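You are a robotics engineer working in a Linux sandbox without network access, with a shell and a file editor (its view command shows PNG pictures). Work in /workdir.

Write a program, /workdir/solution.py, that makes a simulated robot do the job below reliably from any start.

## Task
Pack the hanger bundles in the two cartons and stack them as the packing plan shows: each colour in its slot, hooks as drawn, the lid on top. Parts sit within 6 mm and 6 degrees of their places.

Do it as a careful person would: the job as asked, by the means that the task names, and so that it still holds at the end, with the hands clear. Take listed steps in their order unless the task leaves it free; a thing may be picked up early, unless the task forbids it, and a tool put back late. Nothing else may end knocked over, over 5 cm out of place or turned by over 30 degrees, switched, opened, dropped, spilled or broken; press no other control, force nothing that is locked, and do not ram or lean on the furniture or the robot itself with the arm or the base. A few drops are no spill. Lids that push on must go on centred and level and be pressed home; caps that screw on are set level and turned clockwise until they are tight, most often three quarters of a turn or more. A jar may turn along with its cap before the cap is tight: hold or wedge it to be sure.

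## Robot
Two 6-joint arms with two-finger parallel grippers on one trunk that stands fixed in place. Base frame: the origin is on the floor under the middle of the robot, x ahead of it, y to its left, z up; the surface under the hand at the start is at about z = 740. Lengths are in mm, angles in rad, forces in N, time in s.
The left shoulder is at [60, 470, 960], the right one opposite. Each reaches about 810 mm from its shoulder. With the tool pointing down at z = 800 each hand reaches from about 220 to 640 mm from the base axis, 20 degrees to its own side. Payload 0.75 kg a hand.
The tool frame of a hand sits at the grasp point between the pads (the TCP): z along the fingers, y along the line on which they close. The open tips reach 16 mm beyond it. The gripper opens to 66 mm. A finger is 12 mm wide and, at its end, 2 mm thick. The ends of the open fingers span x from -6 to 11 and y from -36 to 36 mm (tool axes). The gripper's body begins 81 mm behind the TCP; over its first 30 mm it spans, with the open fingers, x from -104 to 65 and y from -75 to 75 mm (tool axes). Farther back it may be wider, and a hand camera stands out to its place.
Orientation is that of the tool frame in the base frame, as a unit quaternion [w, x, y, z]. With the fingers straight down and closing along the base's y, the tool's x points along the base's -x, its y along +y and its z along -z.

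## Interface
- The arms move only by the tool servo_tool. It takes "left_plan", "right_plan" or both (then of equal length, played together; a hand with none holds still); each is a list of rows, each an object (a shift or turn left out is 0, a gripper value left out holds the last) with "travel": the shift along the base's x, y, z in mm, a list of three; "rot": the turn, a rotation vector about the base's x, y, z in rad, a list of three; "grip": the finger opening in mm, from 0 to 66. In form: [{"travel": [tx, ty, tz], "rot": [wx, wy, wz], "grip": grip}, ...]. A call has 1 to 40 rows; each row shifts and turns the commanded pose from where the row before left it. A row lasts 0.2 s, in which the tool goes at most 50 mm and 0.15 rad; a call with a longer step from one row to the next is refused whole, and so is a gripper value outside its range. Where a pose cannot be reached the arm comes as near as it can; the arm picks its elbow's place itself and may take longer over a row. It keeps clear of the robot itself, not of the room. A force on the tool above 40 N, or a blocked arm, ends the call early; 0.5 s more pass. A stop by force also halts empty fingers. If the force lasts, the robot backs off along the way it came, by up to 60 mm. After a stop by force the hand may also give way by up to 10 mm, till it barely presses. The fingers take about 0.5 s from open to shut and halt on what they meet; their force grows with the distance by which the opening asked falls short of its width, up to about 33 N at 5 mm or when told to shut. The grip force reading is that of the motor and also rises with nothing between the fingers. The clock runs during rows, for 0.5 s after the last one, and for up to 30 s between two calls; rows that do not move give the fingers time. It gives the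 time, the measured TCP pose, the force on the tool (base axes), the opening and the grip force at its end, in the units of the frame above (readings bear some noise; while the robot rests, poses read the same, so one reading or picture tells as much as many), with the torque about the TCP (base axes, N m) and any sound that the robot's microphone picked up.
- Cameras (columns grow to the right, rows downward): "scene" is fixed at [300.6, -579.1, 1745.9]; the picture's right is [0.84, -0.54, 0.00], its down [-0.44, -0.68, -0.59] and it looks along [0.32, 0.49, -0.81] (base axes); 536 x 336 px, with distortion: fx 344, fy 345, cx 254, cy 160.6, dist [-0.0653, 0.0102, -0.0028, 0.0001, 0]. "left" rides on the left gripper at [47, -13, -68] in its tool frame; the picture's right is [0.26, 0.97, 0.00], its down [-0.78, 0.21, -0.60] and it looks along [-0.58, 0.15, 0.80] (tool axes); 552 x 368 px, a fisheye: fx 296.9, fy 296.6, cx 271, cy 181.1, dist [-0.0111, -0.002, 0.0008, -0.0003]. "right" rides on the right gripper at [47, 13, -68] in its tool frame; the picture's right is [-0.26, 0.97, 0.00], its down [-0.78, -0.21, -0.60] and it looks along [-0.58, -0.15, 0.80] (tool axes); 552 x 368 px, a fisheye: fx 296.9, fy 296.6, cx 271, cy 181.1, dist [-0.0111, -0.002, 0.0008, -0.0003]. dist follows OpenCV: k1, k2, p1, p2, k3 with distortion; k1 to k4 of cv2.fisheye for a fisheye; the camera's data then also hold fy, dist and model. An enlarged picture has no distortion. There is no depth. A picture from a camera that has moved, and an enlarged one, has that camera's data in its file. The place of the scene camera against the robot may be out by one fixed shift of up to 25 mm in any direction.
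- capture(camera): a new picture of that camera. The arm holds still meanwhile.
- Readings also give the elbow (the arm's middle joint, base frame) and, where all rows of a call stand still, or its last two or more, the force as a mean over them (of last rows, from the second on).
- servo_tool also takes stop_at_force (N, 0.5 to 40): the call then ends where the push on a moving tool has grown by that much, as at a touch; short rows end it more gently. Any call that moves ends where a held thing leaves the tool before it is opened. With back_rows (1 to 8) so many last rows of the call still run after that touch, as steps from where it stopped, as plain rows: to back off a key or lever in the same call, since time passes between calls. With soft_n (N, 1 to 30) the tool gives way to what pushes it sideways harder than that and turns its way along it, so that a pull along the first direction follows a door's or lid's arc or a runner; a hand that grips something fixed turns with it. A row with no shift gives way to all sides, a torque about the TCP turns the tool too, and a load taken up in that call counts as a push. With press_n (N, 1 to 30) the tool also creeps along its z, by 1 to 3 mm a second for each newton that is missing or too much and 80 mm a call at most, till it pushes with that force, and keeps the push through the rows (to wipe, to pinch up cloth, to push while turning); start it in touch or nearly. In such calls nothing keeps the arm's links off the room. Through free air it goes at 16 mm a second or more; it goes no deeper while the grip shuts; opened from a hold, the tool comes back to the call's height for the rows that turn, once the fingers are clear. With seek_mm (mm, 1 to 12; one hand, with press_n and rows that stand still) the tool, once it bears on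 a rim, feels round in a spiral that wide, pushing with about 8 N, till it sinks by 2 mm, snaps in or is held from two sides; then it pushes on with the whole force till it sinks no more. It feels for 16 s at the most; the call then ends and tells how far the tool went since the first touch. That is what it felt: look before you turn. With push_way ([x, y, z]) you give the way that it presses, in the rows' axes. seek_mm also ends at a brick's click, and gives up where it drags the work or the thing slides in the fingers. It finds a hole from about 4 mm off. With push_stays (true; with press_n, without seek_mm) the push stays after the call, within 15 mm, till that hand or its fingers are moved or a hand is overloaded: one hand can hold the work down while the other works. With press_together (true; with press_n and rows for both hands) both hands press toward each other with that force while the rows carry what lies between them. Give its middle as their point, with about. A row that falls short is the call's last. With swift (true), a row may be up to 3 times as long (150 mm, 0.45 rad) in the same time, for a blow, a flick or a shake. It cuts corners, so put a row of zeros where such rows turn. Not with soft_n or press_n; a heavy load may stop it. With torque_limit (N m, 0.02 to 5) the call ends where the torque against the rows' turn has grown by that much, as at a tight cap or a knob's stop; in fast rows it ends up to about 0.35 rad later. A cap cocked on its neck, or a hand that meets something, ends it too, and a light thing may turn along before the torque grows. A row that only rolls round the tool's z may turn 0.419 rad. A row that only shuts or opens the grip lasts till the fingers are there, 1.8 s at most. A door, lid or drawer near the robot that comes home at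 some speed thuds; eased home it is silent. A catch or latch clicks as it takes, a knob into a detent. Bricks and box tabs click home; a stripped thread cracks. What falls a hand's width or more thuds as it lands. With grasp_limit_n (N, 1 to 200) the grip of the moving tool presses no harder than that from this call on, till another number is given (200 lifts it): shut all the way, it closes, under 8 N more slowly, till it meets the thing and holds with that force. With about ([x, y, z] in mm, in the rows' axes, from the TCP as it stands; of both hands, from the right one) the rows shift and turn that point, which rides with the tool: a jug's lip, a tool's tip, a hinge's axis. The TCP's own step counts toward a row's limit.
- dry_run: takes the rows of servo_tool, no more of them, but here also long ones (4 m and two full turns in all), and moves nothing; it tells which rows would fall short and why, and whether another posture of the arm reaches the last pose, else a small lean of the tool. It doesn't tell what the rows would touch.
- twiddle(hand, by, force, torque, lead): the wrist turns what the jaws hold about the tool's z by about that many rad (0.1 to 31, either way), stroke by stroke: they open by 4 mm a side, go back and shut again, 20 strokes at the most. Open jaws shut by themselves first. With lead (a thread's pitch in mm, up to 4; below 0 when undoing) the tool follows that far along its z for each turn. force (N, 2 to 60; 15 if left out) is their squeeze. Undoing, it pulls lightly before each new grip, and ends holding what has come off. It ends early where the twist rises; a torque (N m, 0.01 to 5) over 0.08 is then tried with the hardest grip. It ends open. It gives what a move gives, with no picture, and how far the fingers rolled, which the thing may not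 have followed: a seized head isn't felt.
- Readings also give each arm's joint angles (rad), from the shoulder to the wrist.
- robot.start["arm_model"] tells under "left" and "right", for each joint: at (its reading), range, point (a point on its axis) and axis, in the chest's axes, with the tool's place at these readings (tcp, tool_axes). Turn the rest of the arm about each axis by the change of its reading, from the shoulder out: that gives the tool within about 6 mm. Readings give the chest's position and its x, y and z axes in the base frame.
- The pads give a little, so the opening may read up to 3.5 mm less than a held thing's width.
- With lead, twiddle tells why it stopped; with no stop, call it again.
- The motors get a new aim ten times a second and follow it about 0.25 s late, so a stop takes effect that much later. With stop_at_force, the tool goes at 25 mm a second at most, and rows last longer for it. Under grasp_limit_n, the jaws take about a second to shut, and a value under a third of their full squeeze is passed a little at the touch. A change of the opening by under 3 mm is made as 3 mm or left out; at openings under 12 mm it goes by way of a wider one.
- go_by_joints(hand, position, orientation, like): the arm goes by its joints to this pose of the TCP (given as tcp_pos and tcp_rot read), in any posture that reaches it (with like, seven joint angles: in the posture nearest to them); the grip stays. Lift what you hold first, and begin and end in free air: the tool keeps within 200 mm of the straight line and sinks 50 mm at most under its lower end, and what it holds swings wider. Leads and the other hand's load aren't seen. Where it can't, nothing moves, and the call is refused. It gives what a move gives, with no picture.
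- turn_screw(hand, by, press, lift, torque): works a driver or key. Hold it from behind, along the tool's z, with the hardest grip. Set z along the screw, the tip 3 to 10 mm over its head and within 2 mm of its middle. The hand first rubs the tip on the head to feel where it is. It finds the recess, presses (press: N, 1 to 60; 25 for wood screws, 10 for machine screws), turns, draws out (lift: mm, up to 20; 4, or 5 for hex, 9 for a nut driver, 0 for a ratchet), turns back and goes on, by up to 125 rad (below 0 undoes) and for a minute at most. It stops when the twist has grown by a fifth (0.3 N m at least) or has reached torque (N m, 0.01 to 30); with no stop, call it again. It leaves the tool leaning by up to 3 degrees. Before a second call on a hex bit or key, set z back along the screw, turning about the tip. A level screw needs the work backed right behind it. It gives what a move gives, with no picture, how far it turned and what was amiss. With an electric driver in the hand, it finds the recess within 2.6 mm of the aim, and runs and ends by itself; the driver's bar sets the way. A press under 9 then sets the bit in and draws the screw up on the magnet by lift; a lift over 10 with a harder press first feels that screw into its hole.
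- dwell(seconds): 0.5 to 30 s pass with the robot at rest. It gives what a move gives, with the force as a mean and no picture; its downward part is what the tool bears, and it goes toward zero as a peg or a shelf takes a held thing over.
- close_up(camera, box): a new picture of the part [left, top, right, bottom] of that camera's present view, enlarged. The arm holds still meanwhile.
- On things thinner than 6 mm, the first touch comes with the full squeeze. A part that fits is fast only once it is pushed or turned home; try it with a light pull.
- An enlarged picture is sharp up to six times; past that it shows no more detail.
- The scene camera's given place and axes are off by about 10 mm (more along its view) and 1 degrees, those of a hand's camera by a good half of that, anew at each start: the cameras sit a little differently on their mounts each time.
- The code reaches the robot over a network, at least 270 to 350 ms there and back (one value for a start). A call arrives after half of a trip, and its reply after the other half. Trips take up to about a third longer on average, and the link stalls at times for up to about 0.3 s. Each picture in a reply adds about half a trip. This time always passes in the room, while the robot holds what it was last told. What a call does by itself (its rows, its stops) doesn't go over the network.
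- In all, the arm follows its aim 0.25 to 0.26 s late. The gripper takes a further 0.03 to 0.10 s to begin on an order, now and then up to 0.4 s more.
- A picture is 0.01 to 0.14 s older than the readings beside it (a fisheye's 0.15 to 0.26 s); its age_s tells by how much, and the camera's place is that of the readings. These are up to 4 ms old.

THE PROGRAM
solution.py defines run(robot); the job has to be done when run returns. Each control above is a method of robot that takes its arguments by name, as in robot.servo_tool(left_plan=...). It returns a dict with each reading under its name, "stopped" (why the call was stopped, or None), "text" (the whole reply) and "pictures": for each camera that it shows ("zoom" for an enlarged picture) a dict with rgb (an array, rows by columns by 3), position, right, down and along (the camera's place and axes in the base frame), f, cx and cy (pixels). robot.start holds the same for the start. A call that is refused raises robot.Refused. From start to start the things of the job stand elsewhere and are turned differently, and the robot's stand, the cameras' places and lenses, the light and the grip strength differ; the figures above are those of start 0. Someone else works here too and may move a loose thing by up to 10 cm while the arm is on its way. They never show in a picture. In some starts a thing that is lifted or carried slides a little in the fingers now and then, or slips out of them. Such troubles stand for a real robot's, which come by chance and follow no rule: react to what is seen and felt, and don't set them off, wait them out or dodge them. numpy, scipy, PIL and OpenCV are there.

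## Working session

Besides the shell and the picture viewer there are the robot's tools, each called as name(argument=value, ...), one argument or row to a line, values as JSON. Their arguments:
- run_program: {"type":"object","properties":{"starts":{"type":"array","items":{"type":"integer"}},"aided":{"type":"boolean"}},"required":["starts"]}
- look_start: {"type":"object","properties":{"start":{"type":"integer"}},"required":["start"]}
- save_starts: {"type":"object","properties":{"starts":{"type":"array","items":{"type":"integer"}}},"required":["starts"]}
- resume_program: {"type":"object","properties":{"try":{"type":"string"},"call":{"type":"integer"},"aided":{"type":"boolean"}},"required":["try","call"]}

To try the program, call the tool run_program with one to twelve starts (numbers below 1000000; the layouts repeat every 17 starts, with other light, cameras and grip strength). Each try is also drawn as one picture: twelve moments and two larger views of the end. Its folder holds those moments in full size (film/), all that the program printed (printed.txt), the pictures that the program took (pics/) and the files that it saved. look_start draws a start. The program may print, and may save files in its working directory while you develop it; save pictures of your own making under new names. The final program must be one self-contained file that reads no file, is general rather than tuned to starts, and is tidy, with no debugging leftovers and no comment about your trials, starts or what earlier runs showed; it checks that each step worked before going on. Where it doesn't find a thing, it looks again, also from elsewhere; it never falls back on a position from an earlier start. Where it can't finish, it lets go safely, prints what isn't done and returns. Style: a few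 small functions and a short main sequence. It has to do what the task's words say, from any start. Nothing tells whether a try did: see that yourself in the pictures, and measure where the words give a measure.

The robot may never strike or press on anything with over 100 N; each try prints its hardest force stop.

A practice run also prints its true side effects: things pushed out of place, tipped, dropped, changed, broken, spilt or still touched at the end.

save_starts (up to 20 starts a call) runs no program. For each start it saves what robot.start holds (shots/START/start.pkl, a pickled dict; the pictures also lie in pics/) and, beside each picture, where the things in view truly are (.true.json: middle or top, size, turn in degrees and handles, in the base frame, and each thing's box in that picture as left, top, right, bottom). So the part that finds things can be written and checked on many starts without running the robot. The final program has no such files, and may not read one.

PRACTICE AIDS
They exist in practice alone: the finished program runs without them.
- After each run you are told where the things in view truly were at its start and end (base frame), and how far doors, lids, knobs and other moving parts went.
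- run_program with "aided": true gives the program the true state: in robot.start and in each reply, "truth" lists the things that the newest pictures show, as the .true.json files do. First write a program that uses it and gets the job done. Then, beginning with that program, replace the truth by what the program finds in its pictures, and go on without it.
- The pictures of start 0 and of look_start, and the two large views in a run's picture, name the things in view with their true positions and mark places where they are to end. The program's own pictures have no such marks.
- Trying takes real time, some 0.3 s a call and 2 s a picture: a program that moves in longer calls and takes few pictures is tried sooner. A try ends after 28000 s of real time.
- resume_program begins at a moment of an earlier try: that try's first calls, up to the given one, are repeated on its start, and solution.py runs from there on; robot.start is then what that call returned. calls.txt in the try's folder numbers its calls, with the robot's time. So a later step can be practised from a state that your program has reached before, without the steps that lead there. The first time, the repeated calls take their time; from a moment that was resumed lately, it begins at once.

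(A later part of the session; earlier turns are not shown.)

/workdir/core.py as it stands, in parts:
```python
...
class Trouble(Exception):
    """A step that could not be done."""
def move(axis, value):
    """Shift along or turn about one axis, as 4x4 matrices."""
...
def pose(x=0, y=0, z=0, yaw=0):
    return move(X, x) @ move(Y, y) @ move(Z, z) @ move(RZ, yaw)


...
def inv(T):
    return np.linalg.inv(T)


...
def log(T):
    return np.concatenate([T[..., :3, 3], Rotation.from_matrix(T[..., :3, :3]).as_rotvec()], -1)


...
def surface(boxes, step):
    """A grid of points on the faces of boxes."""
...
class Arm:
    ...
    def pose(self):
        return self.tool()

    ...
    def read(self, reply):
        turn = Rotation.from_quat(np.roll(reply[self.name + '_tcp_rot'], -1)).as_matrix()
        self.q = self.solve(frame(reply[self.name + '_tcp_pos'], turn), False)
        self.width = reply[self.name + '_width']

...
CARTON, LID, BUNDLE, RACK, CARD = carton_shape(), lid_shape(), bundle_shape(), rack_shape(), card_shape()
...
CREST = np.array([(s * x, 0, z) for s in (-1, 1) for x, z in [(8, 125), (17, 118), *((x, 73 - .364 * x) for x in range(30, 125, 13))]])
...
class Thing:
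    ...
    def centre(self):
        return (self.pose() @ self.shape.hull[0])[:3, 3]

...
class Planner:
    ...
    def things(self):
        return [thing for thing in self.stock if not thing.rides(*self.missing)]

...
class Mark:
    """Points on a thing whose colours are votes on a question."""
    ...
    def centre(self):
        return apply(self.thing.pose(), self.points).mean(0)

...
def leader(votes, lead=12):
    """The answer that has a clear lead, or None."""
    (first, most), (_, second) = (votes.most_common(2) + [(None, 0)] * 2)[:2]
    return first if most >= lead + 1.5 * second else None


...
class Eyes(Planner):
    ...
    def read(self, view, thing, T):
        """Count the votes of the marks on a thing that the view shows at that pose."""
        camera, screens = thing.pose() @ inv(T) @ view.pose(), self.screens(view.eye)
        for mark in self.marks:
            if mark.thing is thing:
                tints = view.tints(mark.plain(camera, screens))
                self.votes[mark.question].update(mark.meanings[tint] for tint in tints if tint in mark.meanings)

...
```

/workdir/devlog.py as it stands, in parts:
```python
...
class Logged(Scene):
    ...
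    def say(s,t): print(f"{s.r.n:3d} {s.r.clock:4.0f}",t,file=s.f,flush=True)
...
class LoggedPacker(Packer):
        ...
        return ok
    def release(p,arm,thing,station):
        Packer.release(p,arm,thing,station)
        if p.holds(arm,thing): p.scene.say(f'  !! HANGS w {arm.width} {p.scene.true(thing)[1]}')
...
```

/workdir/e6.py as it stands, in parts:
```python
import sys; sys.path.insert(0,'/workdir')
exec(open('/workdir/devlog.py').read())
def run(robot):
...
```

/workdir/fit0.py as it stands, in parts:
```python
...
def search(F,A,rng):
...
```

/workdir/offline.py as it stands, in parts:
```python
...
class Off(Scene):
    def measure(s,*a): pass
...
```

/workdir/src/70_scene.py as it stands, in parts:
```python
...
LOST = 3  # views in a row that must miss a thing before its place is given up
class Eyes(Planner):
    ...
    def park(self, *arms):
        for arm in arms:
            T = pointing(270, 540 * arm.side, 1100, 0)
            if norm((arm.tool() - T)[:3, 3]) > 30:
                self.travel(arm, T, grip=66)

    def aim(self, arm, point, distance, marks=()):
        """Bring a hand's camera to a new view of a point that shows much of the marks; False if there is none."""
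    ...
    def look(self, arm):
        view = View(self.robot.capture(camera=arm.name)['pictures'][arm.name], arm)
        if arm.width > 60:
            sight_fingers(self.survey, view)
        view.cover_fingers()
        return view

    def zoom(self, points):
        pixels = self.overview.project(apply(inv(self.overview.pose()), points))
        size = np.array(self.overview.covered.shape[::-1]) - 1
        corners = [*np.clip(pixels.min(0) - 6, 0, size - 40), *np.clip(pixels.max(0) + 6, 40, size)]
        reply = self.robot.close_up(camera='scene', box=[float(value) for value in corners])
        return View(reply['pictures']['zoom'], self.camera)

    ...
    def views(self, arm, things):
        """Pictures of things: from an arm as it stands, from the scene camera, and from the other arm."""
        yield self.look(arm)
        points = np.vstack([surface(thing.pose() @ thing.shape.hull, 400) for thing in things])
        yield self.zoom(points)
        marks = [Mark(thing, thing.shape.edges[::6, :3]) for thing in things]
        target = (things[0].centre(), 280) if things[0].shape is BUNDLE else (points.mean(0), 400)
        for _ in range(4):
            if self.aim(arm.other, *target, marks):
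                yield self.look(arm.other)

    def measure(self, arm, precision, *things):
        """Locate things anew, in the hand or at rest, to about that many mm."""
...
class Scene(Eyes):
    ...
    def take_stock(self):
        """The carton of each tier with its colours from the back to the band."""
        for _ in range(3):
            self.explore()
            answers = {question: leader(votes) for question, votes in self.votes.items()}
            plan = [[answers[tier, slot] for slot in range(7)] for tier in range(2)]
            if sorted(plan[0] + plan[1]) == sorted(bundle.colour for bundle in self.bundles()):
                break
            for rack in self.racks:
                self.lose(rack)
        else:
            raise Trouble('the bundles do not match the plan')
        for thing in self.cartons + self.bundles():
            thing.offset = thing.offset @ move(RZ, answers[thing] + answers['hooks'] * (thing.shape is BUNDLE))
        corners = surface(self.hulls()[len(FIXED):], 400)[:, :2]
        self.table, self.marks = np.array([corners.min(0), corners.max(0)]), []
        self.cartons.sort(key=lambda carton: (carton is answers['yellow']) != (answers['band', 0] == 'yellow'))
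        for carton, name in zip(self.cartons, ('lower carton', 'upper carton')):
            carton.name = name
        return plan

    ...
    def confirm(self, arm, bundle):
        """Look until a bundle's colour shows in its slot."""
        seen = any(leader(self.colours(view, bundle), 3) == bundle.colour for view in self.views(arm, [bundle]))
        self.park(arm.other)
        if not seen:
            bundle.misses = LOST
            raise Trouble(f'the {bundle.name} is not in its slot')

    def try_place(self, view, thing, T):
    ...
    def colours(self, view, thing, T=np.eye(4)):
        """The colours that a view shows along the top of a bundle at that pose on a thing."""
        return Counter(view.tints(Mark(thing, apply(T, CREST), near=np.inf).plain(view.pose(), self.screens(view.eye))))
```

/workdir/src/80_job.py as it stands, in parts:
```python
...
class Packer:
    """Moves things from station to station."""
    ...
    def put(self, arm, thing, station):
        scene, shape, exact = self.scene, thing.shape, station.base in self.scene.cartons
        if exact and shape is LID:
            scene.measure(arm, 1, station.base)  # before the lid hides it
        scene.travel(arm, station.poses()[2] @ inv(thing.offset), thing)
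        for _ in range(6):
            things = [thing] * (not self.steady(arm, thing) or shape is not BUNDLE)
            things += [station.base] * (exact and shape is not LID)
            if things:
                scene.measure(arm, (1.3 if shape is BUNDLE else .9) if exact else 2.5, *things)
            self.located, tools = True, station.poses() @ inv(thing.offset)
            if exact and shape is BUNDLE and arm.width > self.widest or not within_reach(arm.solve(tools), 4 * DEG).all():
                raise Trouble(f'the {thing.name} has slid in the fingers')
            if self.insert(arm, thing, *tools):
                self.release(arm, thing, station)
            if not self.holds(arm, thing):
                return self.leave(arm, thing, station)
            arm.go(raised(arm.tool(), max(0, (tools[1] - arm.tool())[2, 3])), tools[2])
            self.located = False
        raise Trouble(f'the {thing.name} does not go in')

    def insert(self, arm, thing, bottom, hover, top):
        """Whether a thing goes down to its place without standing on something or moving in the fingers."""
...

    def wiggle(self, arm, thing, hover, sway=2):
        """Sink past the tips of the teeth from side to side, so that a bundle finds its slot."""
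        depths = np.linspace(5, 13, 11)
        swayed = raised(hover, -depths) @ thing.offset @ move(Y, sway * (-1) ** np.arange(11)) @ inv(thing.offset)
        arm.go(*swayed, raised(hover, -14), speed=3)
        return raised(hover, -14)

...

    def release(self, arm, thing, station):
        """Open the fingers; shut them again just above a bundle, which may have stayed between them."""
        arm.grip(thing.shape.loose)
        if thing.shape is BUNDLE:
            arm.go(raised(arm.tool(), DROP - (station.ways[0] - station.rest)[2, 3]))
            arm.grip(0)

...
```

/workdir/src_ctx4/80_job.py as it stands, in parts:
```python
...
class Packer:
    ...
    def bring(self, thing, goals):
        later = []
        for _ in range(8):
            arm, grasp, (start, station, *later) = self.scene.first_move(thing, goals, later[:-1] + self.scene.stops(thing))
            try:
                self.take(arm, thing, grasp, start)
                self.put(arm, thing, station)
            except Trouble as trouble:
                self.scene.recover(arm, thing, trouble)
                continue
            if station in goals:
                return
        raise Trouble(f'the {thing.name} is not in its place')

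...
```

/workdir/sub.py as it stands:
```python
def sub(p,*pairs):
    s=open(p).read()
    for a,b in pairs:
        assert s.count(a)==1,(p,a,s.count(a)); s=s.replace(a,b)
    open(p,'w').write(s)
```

```bash
cd /workdir && export OMP_NUM_THREADS=1 && python3 t55.py 'runs/021_*' -v 2>&1 | tail -80 | cut -c1-150
```

```text
 [6.4 6.6 7.8 7.8 8.  8.4]]
38 147 right tilt 41 blue 2.5 1.5 lag -2.1 6.6 tilt 0 0 low -2 -1 BAD !! NOT IN 88/74 89/91
38 234 right tilt 41 blue 2.5 -1.5 lag -0.1 2.1 tilt 0 1 low 3 2  !! SLID 86/79 93/93 !21/44(w13.0) err [1.9
38 298 right tilt 41 blue 1.5 1.5 lag 6.9 16.4 tilt 1 1 low 0 2 BAD !! NOT IN 86/88 85/92 90/94
38 353 right tilt 41 blue 2.5 -1.5 lag -0.5 5.9 tilt 0 0 low 0 0 BAD !! NOT IN 93/86 86/88 91/95
38 435 right tilt 41 blue 2.5 1.5 lag 7.3 16.7 tilt 1 0 low 1 2 BAD !! NOT IN 87/80 88/93
38 631 right tilt 35 pink 2.5 0.0 lag 1.7 0.8 tilt 1 1 low -1 -1  !! SLID 73/88 81/95 !28/2(w12.8) err [2.4 
38 645 right tilt 35 pink 1.5 1.5 lag 7.0 16.5 tilt 1 0 low 1 3 BAD !! NOT IN 88/95 91/96
38 766 right tilt 35 white 2.5 1.5 lag 6.6 13.6 tilt 1 1 low 2 6 BAD !! NOT IN 80/87 80/95
38 1128 left tilt 46 white 1.5 1.5 lag 0.3 0.9 tilt 3 3 low 1 0  !! SLID 76/51 81/84 !75/41 err [5.0 -0.1 -
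38 1216 left tilt 41 blue 1.5 0.0 lag 5.7 9.9 tilt 2 5 low -1 -9 BAD !! NOT IN 99/99 94/88
38 1232 left tilt 41 blue 2.5 1.5 lag 6.5 15.0 tilt 1 2 low 2 0 BAD !! NOT IN !63/-2 92/93
38 1250 left tilt 41 blue 1.5 1.5 lag 7.1 15.9 tilt 1 2 low 1 1 BAD !! NOT IN 91/87 94/94
38 1475 left tilt 35 gold 1.5 1.5 lag -0.3 -0.1 tilt 0 0 low 2 1  !! SLID 77/62 84/76 !89/37 err [-0.8 0.5 0
38 1544 left tilt 35 gold 2.5 1.5 lag -0.6 -0.2 tilt 1 1 low 0 -1  !! SLID 82/84 84/85 !79/43 err [-2.5 -0.1 
38 1569 left tilt 35 gold 2.5 1.5 lag -0.6 -0.4 tilt 1 1 low 1 0  !! SLID 76/85 84/87 !81/28 err [-1.5 -0.6 
38 1616 left tilt 35 pink 1.5 1.5 lag 8.3 12.8 tilt 1 3 low 5 2 BAD !! NOT IN 93/93
38 1629 left tilt 35 pink 2.5 0.0 lag 6.6 12.0 tilt 2 3 low -1 -8 BAD !! NOT IN 85/86 90/97
38 1657 left tilt 35 pink 2.5 0.0 lag 8.9 10.5 tilt 2 4 low 1 -5 BAD !! NOT IN 82/83 85/83
38 1941 left tilt 35 pink 1.5 -1.5 lag 0.3 -2.2 tilt 1 1 low 2 1  !! SLID 89/92 91/96 !15/87(w12.8) err [-3.
38 1958 left tilt 35 pink 2.5 -1.5 lag 2.9 6.4 tilt 2 2 low -6 -5 BAD !! NOT IN 93/91 94/96
38 1970 left tilt 35 pink 1.5 0.0 lag 7.1 11.6 tilt 2 4 low 5 -1 BAD !! NOT IN 90/86 90/94
38 1983 left tilt 35 pink 2.0 0 lag 7.4 12.9 tilt 2 4 low -1 -6 BAD !! NOT IN 71/50 86/91
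38 2055 left tilt 35 pink 1.5 1.5 lag 7.5 12.4 tilt 2 3 low 4 -1 BAD !! NOT IN 88/92 93/95
38 2068 left tilt 35 pink 2.5 0.0 lag 6.7 12.1 tilt 3 3 low -2 -6 BAD !! NOT IN 75/84 90/92
38 2086 left tilt 35 pink 1.5 0.0 lag 5.4 8.2 tilt 2 5 low 0 -10 BAD !! NOT IN 72/69 90/93
38 2314 left tilt 35 pink 2.5 1.5 lag 4.6 12.5 tilt 2 3 low -1 -3 BAD !! NOT IN 89/90 91/94
38 2353 left tilt 35 pink 1.5 0.0 lag 4.6 7.1 tilt 2 5 low 1 -6 BAD !! NOT IN 91/91 92/94
40 161 right tilt 46 blue 2.5 1.5 lag 3.6 12.1 tilt 3 4 low -7 -6 BAD !! NOT IN 78/91 86/77
40 175 right tilt 46 blue 1.5 0.0 lag 3.2 6.1 tilt 3 8 low -1 -11 BAD !! NOT IN !78/25 89/74
40 214 right tilt 46 blue 2.5 -1.5 lag 3.8 12.5 tilt 3 4 low -6 -7 BAD !! NOT IN 90/61 93/95
40 232 right tilt 46 blue 2.0 0 lag 4.1 12.1 tilt 2 4 low -3 -7 BAD !! NOT IN 91/71 92/82
40 247 right tilt 46 blue 2.0 0 lag 3.9 12.5 tilt 3 4 low -4 -5 BAD !! NOT IN 88/60 89/81
40 264 right tilt 46 blue 2.0 0 lag 5.9 10.6 tilt 2 5 low -2 -9 BAD !! NOT IN 90/69 92/81
40 326 right tilt 41 blue 2.5 0.0 lag 1.9 6.8 tilt 4 7 low -10 -16 BAD !! NOT IN 82/83 86/95
40 406 right tilt 41 blue 1.5 1.5 lag 2.6 3.1 tilt 4 11 low -10 -24 BAD !! SLID 75/74 82/91 !46/10 err [-8.6 1.1 0
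40 513 right tilt 46 blue 1.5 0.0 lag 4.8 5.2 tilt 2 9 low -4 -19 BAD !! SLID 92/65 66/56 !65/3 err [12.0 0.1 -0
40 529 right tilt 46 blue 2.5 1.5 lag 4.2 12.8 tilt 2 3 low 3 2 BAD !! NOT IN 85/65 90/89
40 781 right tilt 35 white 2.0 0 lag 5.1 10.6 tilt 1 3 low -2 -3 BAD !! NOT IN 84/95 86/96
40 1007 right tilt 35 gold 2.5 -1.5 lag -0.5 -0.2 tilt 1 1 low -1 -2  !! SLID 84/94 88/97 !87/25 err [-1.2 0.9 0
40 1158 left tilt 35 white 1.5 1.5 lag -1.5 1.3 tilt 1 1 low 1 1  !! SLID 83/69 88/90 !75/13 err [-0.8 -1.3 
40 1176 left tilt 35 white 2.5 1.5 lag 0.6 -1.2 tilt 1 1 low -2 -3  !! SLID 79/58 88/88 !68/-48 err [-0.1 -1.6
40 1328 left tilt 28 gold 2.5 -1.5 lag 3.5 0.3 tilt 1 1 low 0 0  !! SLID 72/72 79/79 !85/41 err [-0.2 -0.6 
40 1350 left tilt 28 gold 1.5 1.5 lag 2.9 8.4 tilt 3 5 low -5 -9 BAD !! NOT IN 73/73 72/74
40 1366 left tilt 28 gold 2.5 1.5 lag 0.4 0.6 tilt 1 1 low 2 2  !! SLID 71/75(w13.2) 81/77 !68/-7 err [1.1
40 1555 left tilt 28 pink 2.0 0 lag -0.1 0.1 tilt 0 1 low 4 4  !! SLID 83/90 86/96 !40/80(w12.9) err [-2.
40 1593 left tilt 28 pink 2.5 0.0 lag -0.3 -0.5 tilt 1 1 low 0 0  !! SLID 93/95 80/83 89/92 !89/38 err [-0.5
40 1609 left tilt 28 pink 1.5 1.5 lag -1.7 0.8 tilt 1 1 low 2 1  !! SLID 85/90 85/94 !89/27 err [-2.6 -0.7 
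40 1623 left tilt 28 pink 2.5 1.5 lag 3.1 8.3 tilt 2 4 low -2 -7 BAD !! NOT IN 93/92 93/94
40 1636 left tilt 28 pink 1.5 -1.5 lag 0.7 7.7 tilt 4 5 low 0 -1 BAD !! NOT IN 85/85 90/92
40 1782 left tilt 28 white 1.5 -1.5 lag 0.8 0.7 tilt 1 1 low -1 0  !! SLID 93/97 84/83 88/92 !88/35 err [0.0 
40 1815 left tilt 28 white 2.5 -1.5 lag -0.6 3.2 tilt 2 2 low -1 -1  !! SLID 87/80 91/89 !83/22 err [-0.8 0.0 1
40 1830 left tilt 28 white 1.5 0.0 lag 6.5 12.5 tilt 2 3 low 0 5 BAD !! NOT IN 87/79 86/68
41 133 right tilt 35 gold 2.5 -1.5 lag 7.5 16.4 tilt 1 1 low -1 1 BAD !! NOT IN 91/78 92/85
41 555 right tilt 28 blue 1.5 1.5 lag 3.4 11.1 tilt 2 4 low -4 -5 BAD !! NOT IN 94/92 95/95(w13.0)
41 569 right tilt 28 blue 2.5 1.5 lag -0.9 0.8 tilt 0 0 low 0 1  !! SLID !65/-18 94/96 !88/49 err [-0.6 -0.
41 588 right tilt 28 blue 1.5 1.5 lag 3.5 12.3 tilt 2 3 low 1 0 BAD !! NOT IN !79/-20 95/92
41 686 right tilt 28 blue 2.0 0 lag 6.6 12.7 tilt 1 3 low 2 -1 BAD !! NOT IN 83/70 94/91
41 841 right tilt 46 white 2.5 1.5 lag 2.0 6.5 tilt 2 6 low -2 -8 BAD !! NOT IN 99/99 91/95
41 854 right tilt 46 white 1.5 1.5 lag 6.7 -3.9 tilt 1 1 low 3 1  !! SLID !57/11 91/94 !76/-6 err [-0.7 0.3 
41 1111 right tilt 46 gold 1.5 1.5 lag 4.8 14.3 tilt 2 2 low 3 4 BAD !! NOT IN 98/99 83/95
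41 1341 right tilt 46 pink 2.5 -1.5 lag 3.6 9.3 tilt 2 3 low -2 -5 BAD !! NOT IN 96/97 94/97
41 1355 right tilt 46 pink 1.5 -1.5 lag 4.6 13.2 tilt 2 2 low 2 5 BAD !! NOT IN 83/92 90/96
41 1369 right tilt 46 pink 2.5 -1.5 lag 4.1 12.5 tilt 3 2 low 0 2 BAD !! NOT IN 87/75 90/97
43 150 right tilt 28 blue 2.5 1.5 lag 4.8 5.8 tilt 1 7 low 1 -10 BAD !! NOT IN 96/95
43 310 right tilt 28 blue 2.5 1.5 lag -2.5 2.7 tilt 1 0 low 0 -1  !! SLID 83/95 92/98 !86/36 err [0.7 -1.1 -
43 326 right tilt 28 blue 1.5 1.5 lag 5.4 15.1 tilt 1 0 low 2 2 BAD !! NOT IN 75/94 88/98
43 350 right tilt 28 blue 2.0 0 lag 3.2 8.5 tilt 1 5 low -1 -8 BAD !! NOT IN 83/95 89/99
43 384 right tilt 28 blue 2.0 0 lag 5.8 8.6 tilt 1 5 low 5 -4 BAD !! NOT IN 91/98 92/98
43 546 right tilt 28 pink 1.5 1.5 lag 4.8 12.3 tilt 1 2 low -1 -3 BAD !! NOT IN 86/98 90/99
43 828 right tilt 20 gold 1.5 -1.5 lag -0.8 -0.5 tilt 0 0 low 0 0  !! SLID 90/96 77/88 80/98 !90/42 err [0.5 
43 846 right tilt 20 gold 2.5 0.0 lag 4.8 9.3 tilt 1 5 low 0 -6 BAD !! NOT IN 80/64 82/94
43 866 right tilt 20 gold 1.5 -1.5 lag 4.8 12.4 tilt 1 2 low 3 1 BAD !! NOT IN !7/31 84/80
43 911 right tilt 20 gold 1.5 -1.5 lag 3.1 12.3 tilt 1 3 low -1 1 BAD !! NOT IN 92/100 79/95
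43 934 right tilt 20 gold 2.0 0 lag 1.1 1.7 tilt 1 1 low -1 -1  !! SLID !45/-23 80/88 !65/-14 err [-2.9 -0
43 1482 left tilt 41 blue 1.5 0.0 lag 5.0 11.1 tilt 2 4 low -3 -7 BAD !! NOT IN 95/94 91/86 95/92
43 1508 left tilt 41 blue 1.5 1.5 lag 6.6 15.9 tilt 1 2 low 0 1 BAD !! NOT IN 90/87 92/94
43 1843 left tilt 35 pink 1.5 0.0 lag 6.0 9.7 tilt 2 4 low 4 -3 BAD !! NOT IN 89/88
43 1964 left tilt 35 white 1.5 -1.5 lag 5.0 11.6 tilt 1 3 low 2 -1 BAD !! NOT IN 90/78 94/92
43 1983 left tilt 35 white 2.5 0.0 lag 4.3 11.9 tilt 2 3 low 1 0 BAD !! NOT IN 86/60 94/73
```

```bash
cd /workdir && cat > t58.py <<'E'
import re,glob,numpy as np
from collections import defaultdict
R=defaultdict(list)
for d in sorted(glob.glob('runs/02[01]_*')+glob.glob('runs/019_*')):
    try: L=open(d+'/log.txt').read().split('\n')
    except: continue
    for i,l in enumerate(L):
        if ' over |' in l and re.search(r'(blue|pink|gold|white)\s+moved',L[i+1]):
            views=l.split('|')[1:]; sc=any(v[0]=='s' and re.search(r'\+(blu|pin|gol|whi)',v) for v in views)
            nw=sum(v[0]!='s' and bool(re.search(r'\+(blu|pin|gol|whi)',v)) for v in views)
            res=None
            for k in range(i+2,min(i+12,len(L))):
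                if 'ASIDE' in L[k] or 'RECOVER' in L[k]: res='aside:'+L[k].split('bundle')[1][:12]; break
                if re.search(r'\d   in\b',L[k]) or 'SLID' in L[k]: res='in'; break
                if 'NOT IN' in L[k]: res='stands'; break
            R[sc,min(nw,2),re.search(r'(blue|pink|gold|white)',L[i+1])[1] if 0 else ''].append(res)
from collections import Counter
for k in sorted(R): print(k,Counter(R[k]))
E
python3 t58.py
```

```text
(False, 1, '') Counter({'in': 2})
(False, 2, '') Counter({'in': 13, 'stands': 3, 'aside: has slid do': 2})
(True, 0, '') Counter({'in': 23, 'stands': 11, 'aside: is not seen': 6})
(True, 1, '') Counter({'in': 90, 'stands': 31, 'aside: has slid in': 9, 'aside: has slid do': 2})
(True, 2, '') Counter({'in': 31, 'stands': 10, 'aside: has slid in': 2, 'aside: has slid do': 1})
```

```bash
cd /workdir && cp -r src src_ctx8; cat > /tmp/ed.py <<'E'
from sub import sub
sub('src/70_scene.py',
("""        \"\"\"Pictures of things: from an arm as it stands, from the scene camera, and from the other arm.\"\"\"
        yield self.look(arm)
        points = np.vstack([surface(thing.pose() @ thing.shape.hull, 400) for thing in things])
        yield self.zoom(points)
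        marks = [Mark(thing, thing.shape.edges[::6, :3]) for thing in things]
        target = (things[0].centre(), 280) if things[0].shape is BUNDLE else (points.mean(0), 400)
        for _ in range(4):
            if self.aim(arm.other, *target, marks):
                yield self.look(arm.other)
""",
"""        \"\"\"Pictures of things: from an arm as it stands, from the scene camera, and from the other arm.\"\"\"
        points = np.vstack([surface(thing.pose() @ thing.shape.hull, 400) for thing in things])
        marks = [Mark(thing, thing.shape.edges[::6, :3]) for thing in things]
        small = things[0].shape is BUNDLE
        yield self.look(arm)
        for i in range(5):
            if i == 3 * small:
                yield self.zoom(points)
            elif self.aim(arm.other, *((things[0].centre(), 280) if small else (points.mean(0), 400)), marks):
                yield self.look(arm.other)
"""),
("""        seen = any(leader(self.colours(view, bundle), 3) == bundle.colour for view in self.views(arm, [bundle]))
        self.park(arm.other)
        if not seen:
            bundle.misses = LOST
            raise Trouble(f'the {bundle.name} is not in its slot')
""",
"""        for _ in range(8):
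            if leader(self.colours(self.look(arm), bundle), 2) == bundle.colour:
                return
            self.aim(arm, bundle.centre(), 260, [Mark(bundle, CREST)])
        bundle.misses = LOST
        raise Trouble(f'the {bundle.name} is not in its slot')
"""))
sub('src/80_job.py',
("for _ in range(6):\n            things","for _ in range(3):\n            things"),
("if self.insert(arm, thing, *tools):","if self.insert(arm, thing, *tools) and not self.shoved(arm, thing, station):"),
("""    def wiggle(self, arm, thing, hover, sway=2):""","""    def wiggle(self, arm, thing, hover):"""),
("move(Y, sway * (-1) ** np.arange(11))","move(Y, 2 * (-1) ** np.arange(11))"),
("""    def release(self, arm, thing, station):""",
"""    def shoved(self, arm, thing, station):
        \"\"\"Whether a bundle has pushed its carton aside, as it does when one end stays on a tooth.\"\"\"
        if thing.shape is not BUNDLE or station.base.shape is RACK:
            return False
        before = station.base.pose()
        self.scene.measure(arm, 2, station.base)
        return abs((inv(before) @ station.base.pose())[0, 3]) > 3

    def release(self, arm, thing, station):"""))
sub('devlog.py',
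("    def release(p,arm,thing,station):","""    def shoved(p,arm,thing,station):
        p.scene.tag='bottom'; r=Packer.shoved(p,arm,thing,station); p.scene.tag='over'
        if r: p.scene.say('  !! SHOVED')
        return r
    def release(p,arm,thing,station):"""))
E
PYTHONPATH=. python3 /tmp/ed.py && python3 build.py e6.py; grep -n "def " offline.py | head -30
```

```text
4:def tpose(t): return pose(t['centre'][0],t['centre'][1],t['centre'][2]-t['size'][2]/2,t['yaw']*DEG)
5:def xyz(T): return np.r_[T[:3,3],Rotation.from_matrix(T[:3,:3]).as_euler('ZYX',degrees=True)]
8:def follow(s,path,speed=42,grip=None,rest=0): N.rows+=len(s.paced(np.vstack([s.q,path]),speed)); N.calls+=1; s.q=np.array(path[-1])
9:def grip(s,w): N.calls+=2; s.width=w or N.thick
12:    def measure(s,*a): pass
13:    def explore(s): pass
14:    def confirm(s,*a): pass
15:    def take_stock(s):
29:    def first_move(s,thing,goals,stops):
36:    def steady(s,*a): return True
37:    def release(s,*a): N.thick=0; Packer.release(s,*a)
```

run_program(
  starts=[58,44,45,46,47,48,49,50],
  aided=true,
)

```text
start 58: the program ran to its end; ended at 2243 s after 1205 calls; force stops 0; side effects: none; picture: runs/022_start58/film.png
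truly, at the start (base frame, mm): yellow banded carton middle [660.0, -105.0, 816.0], turned 11.0 degrees; green banded carton middle [688.0, -475.0, 816.0], turned -145.0 degrees; carton lid middle [597.0, 217.0, 765.0], turned -91.0 degrees; gold hanger bundle middle [316.0, -275.0, 808.0], turned -96.0 degrees; gold hanger bundle middle [319.0, 158.0, 808.0], turned -80.0 degrees; white hanger bundle middle [402.0, -283.0, 808.0], turned -96.0 degrees; white hanger bundle middle [405.0, 172.0, 808.0], turned 100.0 degrees; pink hanger bundle middle [262.0, 148.0, 808.0], turned -80.0 degrees; blue hanger bundle middle [258.0, -269.0, 808.0], turned -96.0 degrees; blue hanger bundle middle [373.0, -280.0, 808.0], turned -96.0 degrees; white hanger bundle middle [348.0, 163.0, 808.0], turned -80.0 degrees; pink hanger bundle middle [431.0, -286.0, 808.0], turned -96.0 degrees; pink hanger bundle middle [434.0, 177.0, 808.0], turned -80.0 degrees; gold hanger bundle middle [291.0, 153.0, 808.0], turned 100.0 degrees; gold hanger bundle middle [344.0, -277.0, 808.0], turned 84.0 degrees; blue hanger bundle middle [377.0, 168.0, 808.0], turned -80.0 degrees
truly, at the end (base frame, mm): yellow banded carton middle [634.0, -224.0, 816.0], turned -171.0 degrees; green banded carton middle [634.0, -224.0, 960.0], turned -171.0 degrees; carton lid middle [597.0, 217.0, 765.0], turned -91.0 degrees; gold hanger bundle middle [636.0, -248.0, 961.0], turned -172.0 degrees; white hanger bundle middle [645.0, -295.0, 961.0], turned -172.0 degrees; pink hanger bundle middle [627.0, -176.0, 961.0], turned -172.0 degrees; white hanger bundle middle [261.0, 149.0, 808.0], turned -81.0 degrees; pink hanger bundle middle [627.0, -200.0, 961.0], turned -171.0 degrees; gold hanger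 bundle middle [631.0, -224.0, 961.0], turned -171.0 degrees; blue hanger bundle middle [641.0, -271.0, 961.0], turned -171.0 degrees; bundle holder middle [348.0, 163.0, 766.0], turned -80.0 degrees; bundle holder middle [345.0, -277.0, 766.0], turned -96.0 degrees
the gold bundle has slid in the fingers: trying again
the pink bundle does not go in: trying again
the white bundle does not go in: trying again
the white bundle does not go in: trying again
TROUBLE the white bundle is not in its place

start 44: the program ran to its end; ended at 953 s after 501 calls; force stops 0; side effects: none; picture: runs/022_start44/film.png
truly, at the start (base frame, mm): yellow banded carton middle [601.0, 156.0, 816.0], turned -177.0 degrees; green banded carton middle [650.0, -288.0, 816.0], turned -113.0 degrees; carton lid middle [574.0, 460.0, 765.0], turned -89.0 degrees; gold hanger bundle middle [339.0, -177.0, 808.0], turned -98.0 degrees; gold hanger bundle middle [317.0, 417.0, 808.0], turned -91.0 degrees; white hanger bundle middle [425.0, -189.0, 808.0], turned -98.0 degrees; white hanger bundle middle [404.0, 416.0, 808.0], turned 89.0 degrees; pink hanger bundle middle [259.0, 418.0, 808.0], turned -91.0 degrees; blue hanger bundle middle [281.0, -169.0, 808.0], turned -98.0 degrees; blue hanger bundle middle [396.0, -185.0, 808.0], turned -98.0 degrees; white hanger bundle middle [346.0, 417.0, 808.0], turned -91.0 degrees; pink hanger bundle middle [453.0, -194.0, 808.0], turned -98.0 degrees; pink hanger bundle middle [433.0, 416.0, 808.0], turned -91.0 degrees; gold hanger bundle middle [288.0, 417.0, 808.0], turned 89.0 degrees; gold hanger bundle middle [367.0, -181.0, 808.0], turned 82.0 degrees; blue hanger bundle middle [375.0, 417.0, 808.0], turned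 -91.0 degrees
truly, at the end (base frame, mm): yellow banded carton middle [349.0, 117.0, 816.0], turned -98.0 degrees; green banded carton middle [348.0, 118.0, 960.0], turned -98.0 degrees; carton lid middle [347.0, 119.0, 1039.0], turned 82.0 degrees; bundle holder middle [346.0, 417.0, 766.0], turned -91.0 degrees
done

start 45: the program ran to its end; ended at 1591 s after 811 calls; force stops 0; side effects: none; picture: runs/022_start45/film.png
truly, at the start (base frame, mm): yellow banded carton middle [497.0, 29.0, 816.0], turned 169.0 degrees; green banded carton middle [777.0, -282.0, 816.0], turned -97.0 degrees; carton lid middle [632.0, 383.0, 765.0], turned -90.0 degrees; gold hanger bundle middle [347.0, -346.0, 808.0], turned -89.0 degrees; gold hanger bundle middle [370.0, 353.0, 808.0], turned -87.0 degrees; white hanger bundle middle [434.0, -345.0, 808.0], turned -89.0 degrees; white hanger bundle middle [457.0, 358.0, 808.0], turned 93.0 degrees; pink hanger bundle middle [312.0, 350.0, 808.0], turned -87.0 degrees; blue hanger bundle middle [289.0, -347.0, 808.0], turned -89.0 degrees; blue hanger bundle middle [405.0, -345.0, 808.0], turned -89.0 degrees; white hanger bundle middle [399.0, 354.0, 808.0], turned -87.0 degrees; pink hanger bundle middle [463.0, -345.0, 808.0], turned -89.0 degrees; pink hanger bundle middle [486.0, 359.0, 808.0], turned -87.0 degrees; gold hanger bundle middle [341.0, 351.0, 808.0], turned 93.0 degrees; gold hanger bundle middle [376.0, -346.0, 808.0], turned 91.0 degrees; blue hanger bundle middle [428.0, 356.0, 808.0], turned -87.0 degrees
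truly, at the end (base frame, mm): yellow banded carton middle [349.0, 42.0, 816.0], turned -91.0 degrees; green banded carton middle [350.0, 43.0, 960.0], turned -91.0 degrees; carton lid middle [350.0, 44.0, 1039.0], turned -91.0 degrees; bundle holder middle [399.0, 354.0, 766.0], turned -87.0 degrees; bundle holder middle [376.0, -346.0, 766.0], turned -89.0 degrees
the lower carton is not seen where it should be: trying again
the blue bundle has slid in the fingers: trying again
the gold bundle has slid in the fingers: trying again
the white bundle has slid in the fingers: trying again
done

start 46: the program ran to its end; ended at 1845 s after 950 calls; force stops 0; side effects: none; picture: runs/022_start46/film.png
truly, at the start (base frame, mm): yellow banded carton middle [566.0, 101.0, 816.0], turned 80.0 degrees; green banded carton middle [668.0, -238.0, 816.0], turned -60.0 degrees; carton lid middle [606.0, 447.0, 765.0], turned -84.0 degrees; gold hanger bundle middle [346.0, -233.0, 808.0], turned -98.0 degrees; gold hanger bundle middle [328.0, 404.0, 808.0], turned -84.0 degrees; white hanger bundle middle [432.0, -246.0, 808.0], turned -98.0 degrees; white hanger bundle middle [414.0, 413.0, 808.0], turned 96.0 degrees; pink hanger bundle middle [270.0, 397.0, 808.0], turned -84.0 degrees; blue hanger bundle middle [288.0, -225.0, 808.0], turned -98.0 degrees; blue hanger bundle middle [403.0, -242.0, 808.0], turned -98.0 degrees; white hanger bundle middle [357.0, 407.0, 808.0], turned -84.0 degrees; pink hanger bundle middle [461.0, -250.0, 808.0], turned -98.0 degrees; pink hanger bundle middle [443.0, 416.0, 808.0], turned -84.0 degrees; gold hanger bundle middle [299.0, 401.0, 808.0], turned 96.0 degrees; gold hanger bundle middle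 [375.0, -237.0, 808.0], turned 82.0 degrees; blue hanger bundle middle [386.0, 410.0, 808.0], turned -84.0 degrees
truly, at the end (base frame, mm): yellow banded carton middle [333.0, 94.0, 816.0], turned -89.0 degrees; green banded carton middle [334.0, 93.0, 960.0], turned -89.0 degrees; carton lid middle [334.0, 93.0, 1039.0], turned -89.0 degrees; bundle holder middle [357.0, 407.0, 766.0], turned -84.0 degrees
the blue bundle does not go in: trying again
the blue bundle has slid in the fingers: trying again
the blue bundle has slid in the fingers: trying again
the gold bundle does not go in: trying again
done

start 47: the program ran to its end; ended at 1020 s after 485 calls; force stops 0; side effects: none; picture: runs/022_start47/film.png
truly, at the start (base frame, mm): yellow banded carton middle [583.0, -12.0, 816.0], turned -174.0 degrees; green banded carton middle [780.0, -328.0, 816.0], turned 30.0 degrees; carton lid middle [641.0, 287.0, 765.0], turned -90.0 degrees; gold hanger bundle middle [410.0, -335.0, 808.0], turned -84.0 degrees; gold hanger bundle middle [382.0, 299.0, 808.0], turned -92.0 degrees; white hanger bundle middle [497.0, -326.0, 808.0], turned -84.0 degrees; white hanger bundle middle [469.0, 296.0, 808.0], turned 88.0 degrees; pink hanger bundle middle [324.0, 301.0, 808.0], turned -92.0 degrees; blue hanger bundle middle [353.0, -341.0, 808.0], turned -84.0 degrees; blue hanger bundle middle [468.0, -329.0, 808.0], turned -84.0 degrees; white hanger bundle middle [411.0, 298.0, 808.0], turned -92.0 degrees; pink hanger bundle middle [526.0, -323.0, 808.0], turned -84.0 degrees; pink hanger bundle middle [498.0, 295.0, 808.0], turned -92.0 degrees; gold hanger bundle middle [353.0, 300.0, 808.0], turned 88.0 degrees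; gold hanger bundle middle [439.0, -332.0, 808.0], turned 96.0 degrees; blue hanger bundle middle [440.0, 297.0, 808.0], turned -92.0 degrees
truly, at the end (base frame, mm): yellow banded carton middle [449.0, 7.0, 816.0], turned -90.0 degrees; green banded carton middle [450.0, 8.0, 960.0], turned -90.0 degrees; carton lid middle [641.0, 287.0, 765.0], turned -90.0 degrees; gold hanger bundle middle [382.0, 299.0, 808.0], turned -92.0 degrees; white hanger bundle middle [469.0, 296.0, 808.0], turned 88.0 degrees; pink hanger bundle middle [324.0, 301.0, 808.0], turned -92.0 degrees; white hanger bundle middle [411.0, 298.0, 808.0], turned -92.0 degrees; pink hanger bundle middle [498.0, 295.0, 808.0], turned -92.0 degrees; gold hanger bundle middle [353.0, 300.0, 808.0], turned 88.0 degrees; blue hanger bundle middle [440.0, 297.0, 808.0], turned -92.0 degrees; bundle holder middle [439.0, -332.0, 766.0], turned -84.0 degrees; bundle holder middle [411.0, 298.0, 766.0], turned -92.0 degrees
the lower carton is not seen where it should be: trying again
the lower carton is not seen where it should be: trying again
no way to move the white bundle: trying again
no way to move the white bundle: trying again
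no way to move the white bundle: trying again
no way to move the white bundle: trying again
no way to move the white bundle: trying again
no way to move the white bundle: trying again
no way to move the white bundle: trying again
no way to move the white bundle: trying again
no way to move the white bundle: trying again
no way to move the white bundle: trying again
TROUBLE the white bundle is not in its place

start 48: the program ran to its end; ended at 1183 s after 589 calls; force stops 0; side effects: none; picture: runs/022_start48/film.png
truly, at the start (base frame, mm): yellow banded carton middle [517.0, 49.0, 816.0], turned -5.0 degrees; green banded carton middle [706.0, -291.0, 816.0], turned 129.0 degrees; carton lid middle [648.0, 386.0, 765.0], turned -88.0 degrees; gold hanger bundle middle [370.0, -300.0, 808.0], turned -94.0 degrees; gold hanger bundle middle [374.0, 407.0, 808.0], turned -97.0 degrees; white hanger bundle middle [457.0, -306.0, 808.0], turned -94.0 degrees; white hanger bundle middle [461.0, 397.0, 808.0], turned 83.0 degrees; pink hanger bundle middle [317.0, 414.0, 808.0], turned -97.0 degrees; blue hanger bundle middle [312.0, -296.0, 808.0], turned -94.0 degrees; blue hanger bundle middle [428.0, -304.0, 808.0], turned -94.0 degrees; white hanger bundle middle [403.0, 404.0, 808.0], turned -97.0 degrees; pink hanger bundle middle [486.0, -308.0, 808.0], turned -94.0 degrees; pink hanger bundle middle [489.0, 394.0, 808.0], turned -97.0 degrees; gold hanger bundle middle [345.0, 411.0, 808.0], turned 83.0 degrees; gold hanger bundle middle [399.0, -302.0, 808.0], turned 86.0 degrees; blue hanger bundle middle [432.0, 401.0, 808.0], turned -97.0 degrees
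truly, at the end (base frame, mm): yellow banded carton middle [360.0, 30.0, 816.0], turned -90.0 degrees; green banded carton middle [359.0, 31.0, 960.0], turned -90.0 degrees; carton lid middle [360.0, 31.0, 1039.0], turned -90.0 degrees; gold hanger bundle middle [383.0, 32.0, 961.0], turned -90.0 degrees; white hanger bundle middle [432.0, 31.0, 961.0], turned -90.0 degrees; pink hanger bundle middle [310.0, 32.0, 961.0], turned -90.0 degrees; white hanger bundle middle [287.0, 33.0, 961.0], turned -91.0 degrees; pink hanger bundle middle [335.0, 32.0, 961.0], turned -90.0 degrees; gold hanger bundle middle [359.0, 33.0, 961.0], turned -90.0 degrees; blue hanger bundle middle [408.0, 32.0, 961.0], turned -90.0 degrees; bundle holder middle [403.0, 404.0, 766.0], turned -97.0 degrees
the gold bundle does not go in: trying again
done

start 49: the program ran to its end; ended at 993 s after 519 calls; force stops 0; side effects: none; picture: runs/022_start49/film.png
truly, at the start (base frame, mm): yellow banded carton middle [424.0, -28.0, 816.0], turned -36.0 degrees; green banded carton middle [626.0, -378.0, 816.0], turned -92.0 degrees; carton lid middle [597.0, 305.0, 765.0], turned -91.0 degrees; gold hanger bundle middle [307.0, -337.0, 808.0], turned -90.0 degrees; gold hanger bundle middle [321.0, 295.0, 808.0], turned -80.0 degrees; white hanger bundle middle [394.0, -337.0, 808.0], turned -90.0 degrees; white hanger bundle middle [407.0, 310.0, 808.0], turned 100.0 degrees; pink hanger bundle middle [264.0, 285.0, 808.0], turned -80.0 degrees; blue hanger bundle middle [249.0, -337.0, 808.0], turned -90.0 degrees; blue hanger bundle middle [365.0, -337.0, 808.0], turned -90.0 degrees; white hanger bundle middle [350.0, 300.0, 808.0], turned -80.0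 degrees; pink hanger bundle middle [423.0, -336.0, 808.0], turned -90.0 degrees; pink hanger bundle middle [435.0, 315.0, 808.0], turned -80.0 degrees; gold hanger bundle middle [292.0, 290.0, 808.0], turned 100.0 degrees; gold hanger bundle middle [336.0, -337.0, 808.0], turned 90.0 degrees; blue hanger bundle middle [378.0, 305.0, 808.0], turned -80.0 degrees
truly, at the end (base frame, mm): yellow banded carton middle [307.0, -4.0, 816.0], turned 92.0 degrees; green banded carton middle [308.0, -5.0, 960.0], turned 91.0 degrees; carton lid middle [308.0, -6.0, 1039.0], turned -89.0 degrees; bundle holder middle [336.0, -337.0, 766.0], turned -90.0 degrees; bundle holder middle [350.0, 300.0, 766.0], turned -80.0 degrees
done

start 50: the program ran to its end; ended at 1636 s after 834 calls; force stops 0; side effects: none; picture: runs/022_start50/film.png
truly, at the start (base frame, mm): yellow banded carton middle [517.0, 75.0, 816.0], turned 5.0 degrees; green banded carton middle [775.0, -243.0, 816.0], turned -88.0 degrees; carton lid middle [640.0, 412.0, 765.0], turned -88.0 degrees; gold hanger bundle middle [391.0, -241.0, 808.0], turned -88.0 degrees; gold hanger bundle middle [353.0, 469.0, 808.0], turned -92.0 degrees; white hanger bundle middle [478.0, -238.0, 808.0], turned -88.0 degrees; white hanger bundle middle [439.0, 466.0, 808.0], turned 88.0 degrees; pink hanger bundle middle [295.0, 471.0, 808.0], turned -92.0 degrees; blue hanger bundle middle [333.0, -242.0, 808.0], turned -88.0 degrees; blue hanger bundle middle [449.0, -239.0, 808.0], turned -88.0 degrees; white hanger bundle middle [381.0, 468.0, 808.0], turned -92.0 degrees; pink hanger bundle middle [507.0, -237.0, 808.0], turned -88.0 degrees; pink hanger bundle middle [468.0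, 465.0, 808.0], turned -92.0 degrees; gold hanger bundle middle [324.0, 470.0, 808.0], turned 88.0 degrees; gold hanger bundle middle [420.0, -240.0, 808.0], turned 92.0 degrees; blue hanger bundle middle [410.0, 467.0, 808.0], turned -92.0 degrees
truly, at the end (base frame, mm): yellow banded carton middle [357.0, 59.0, 816.0], turned -91.0 degrees; green banded carton middle [358.0, 58.0, 960.0], turned -91.0 degrees; carton lid middle [359.0, 58.0, 1039.0], turned -91.0 degrees; bundle holder middle [381.0, 468.0, 766.0], turned -92.0 degrees
the pink bundle has slid in the fingers: trying again
the gold bundle has slid in the fingers: trying again
the gold bundle has slid in the fingers: trying again
done
```

```bash
cd /workdir; for s in 44 45 46 47 48 49 50 58; do echo "== $s: $(grep -c 'GOAL' runs/022_start$s/log.txt) goals; shoved $(grep -c SHOVED runs/022_start$s/log.txt) stands $(grep -c STANDS runs/022_start$s/log.txt) slid $(grep -c SLID runs/022_start$s/log.txt) notin $(grep -c 'NOT IN' runs/022_start$s/log.txt) aside $(grep -c ASIDE runs/022_start$s/log.txt) hangs $(grep -c HANGS runs/022_start$s/log.txt)"; grep -E "SURVEY|BAD" runs/022_start$s/log.txt | cut -c1-150; done; grep -h "after [0-9]* calls" runs/022_*/log.txt | awk '{print $4}' | sort -n | uniq -c
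```

```text
== 44: 17 goals; shoved 0 stands 0 slid 5 notin 1 aside 0 hangs 0
 55  142 SURVEY views [14, 11] worst 2.0 bad 0 plan True hooks {0: 18} cpu 18
== 45: 21 goals; shoved 0 stands 2 slid 13 notin 9 aside 3 hangs 1
 82  197 SURVEY views [14, 24] worst 1.0 bad 0 plan True hooks {0: 17} cpu 26
== 46: 21 goals; shoved 1 stands 9 slid 18 notin 19 aside 4 hangs 0
 77  185 SURVEY views [16, 19] worst 1.3 bad 0 plan True hooks {0: 16} cpu 20
== 47: 11 goals; shoved 0 stands 0 slid 8 notin 5 aside 2 hangs 0
 51  146 SURVEY views [12, 11] worst 1.5 bad 0 plan True hooks {0: 19} cpu 16
== 48: 18 goals; shoved 0 stands 1 slid 7 notin 4 aside 1 hangs 0
 66  185 SURVEY views [16, 12] worst 1.3 bad 0 plan True hooks {0: 14} cpu 36
== 49: 17 goals; shoved 0 stands 1 slid 4 notin 2 aside 0 hangs 0
 62  154 SURVEY views [15, 13] worst 1.3 bad 0 plan True hooks {0: 22} cpu 18
== 50: 20 goals; shoved 0 stands 6 slid 18 notin 12 aside 3 hangs 0
 63  156 SURVEY views [15, 12] worst 1.2 bad 0 plan True hooks {0: 20} cpu 25
== 58: 27 goals; shoved 0 stands 4 slid 19 notin 21 aside 4 hangs 0
 56  149 SURVEY views [14, 11] worst 1.7 bad 0 plan True hooks {0: 21} cpu 21
    120 2
     13 4
```

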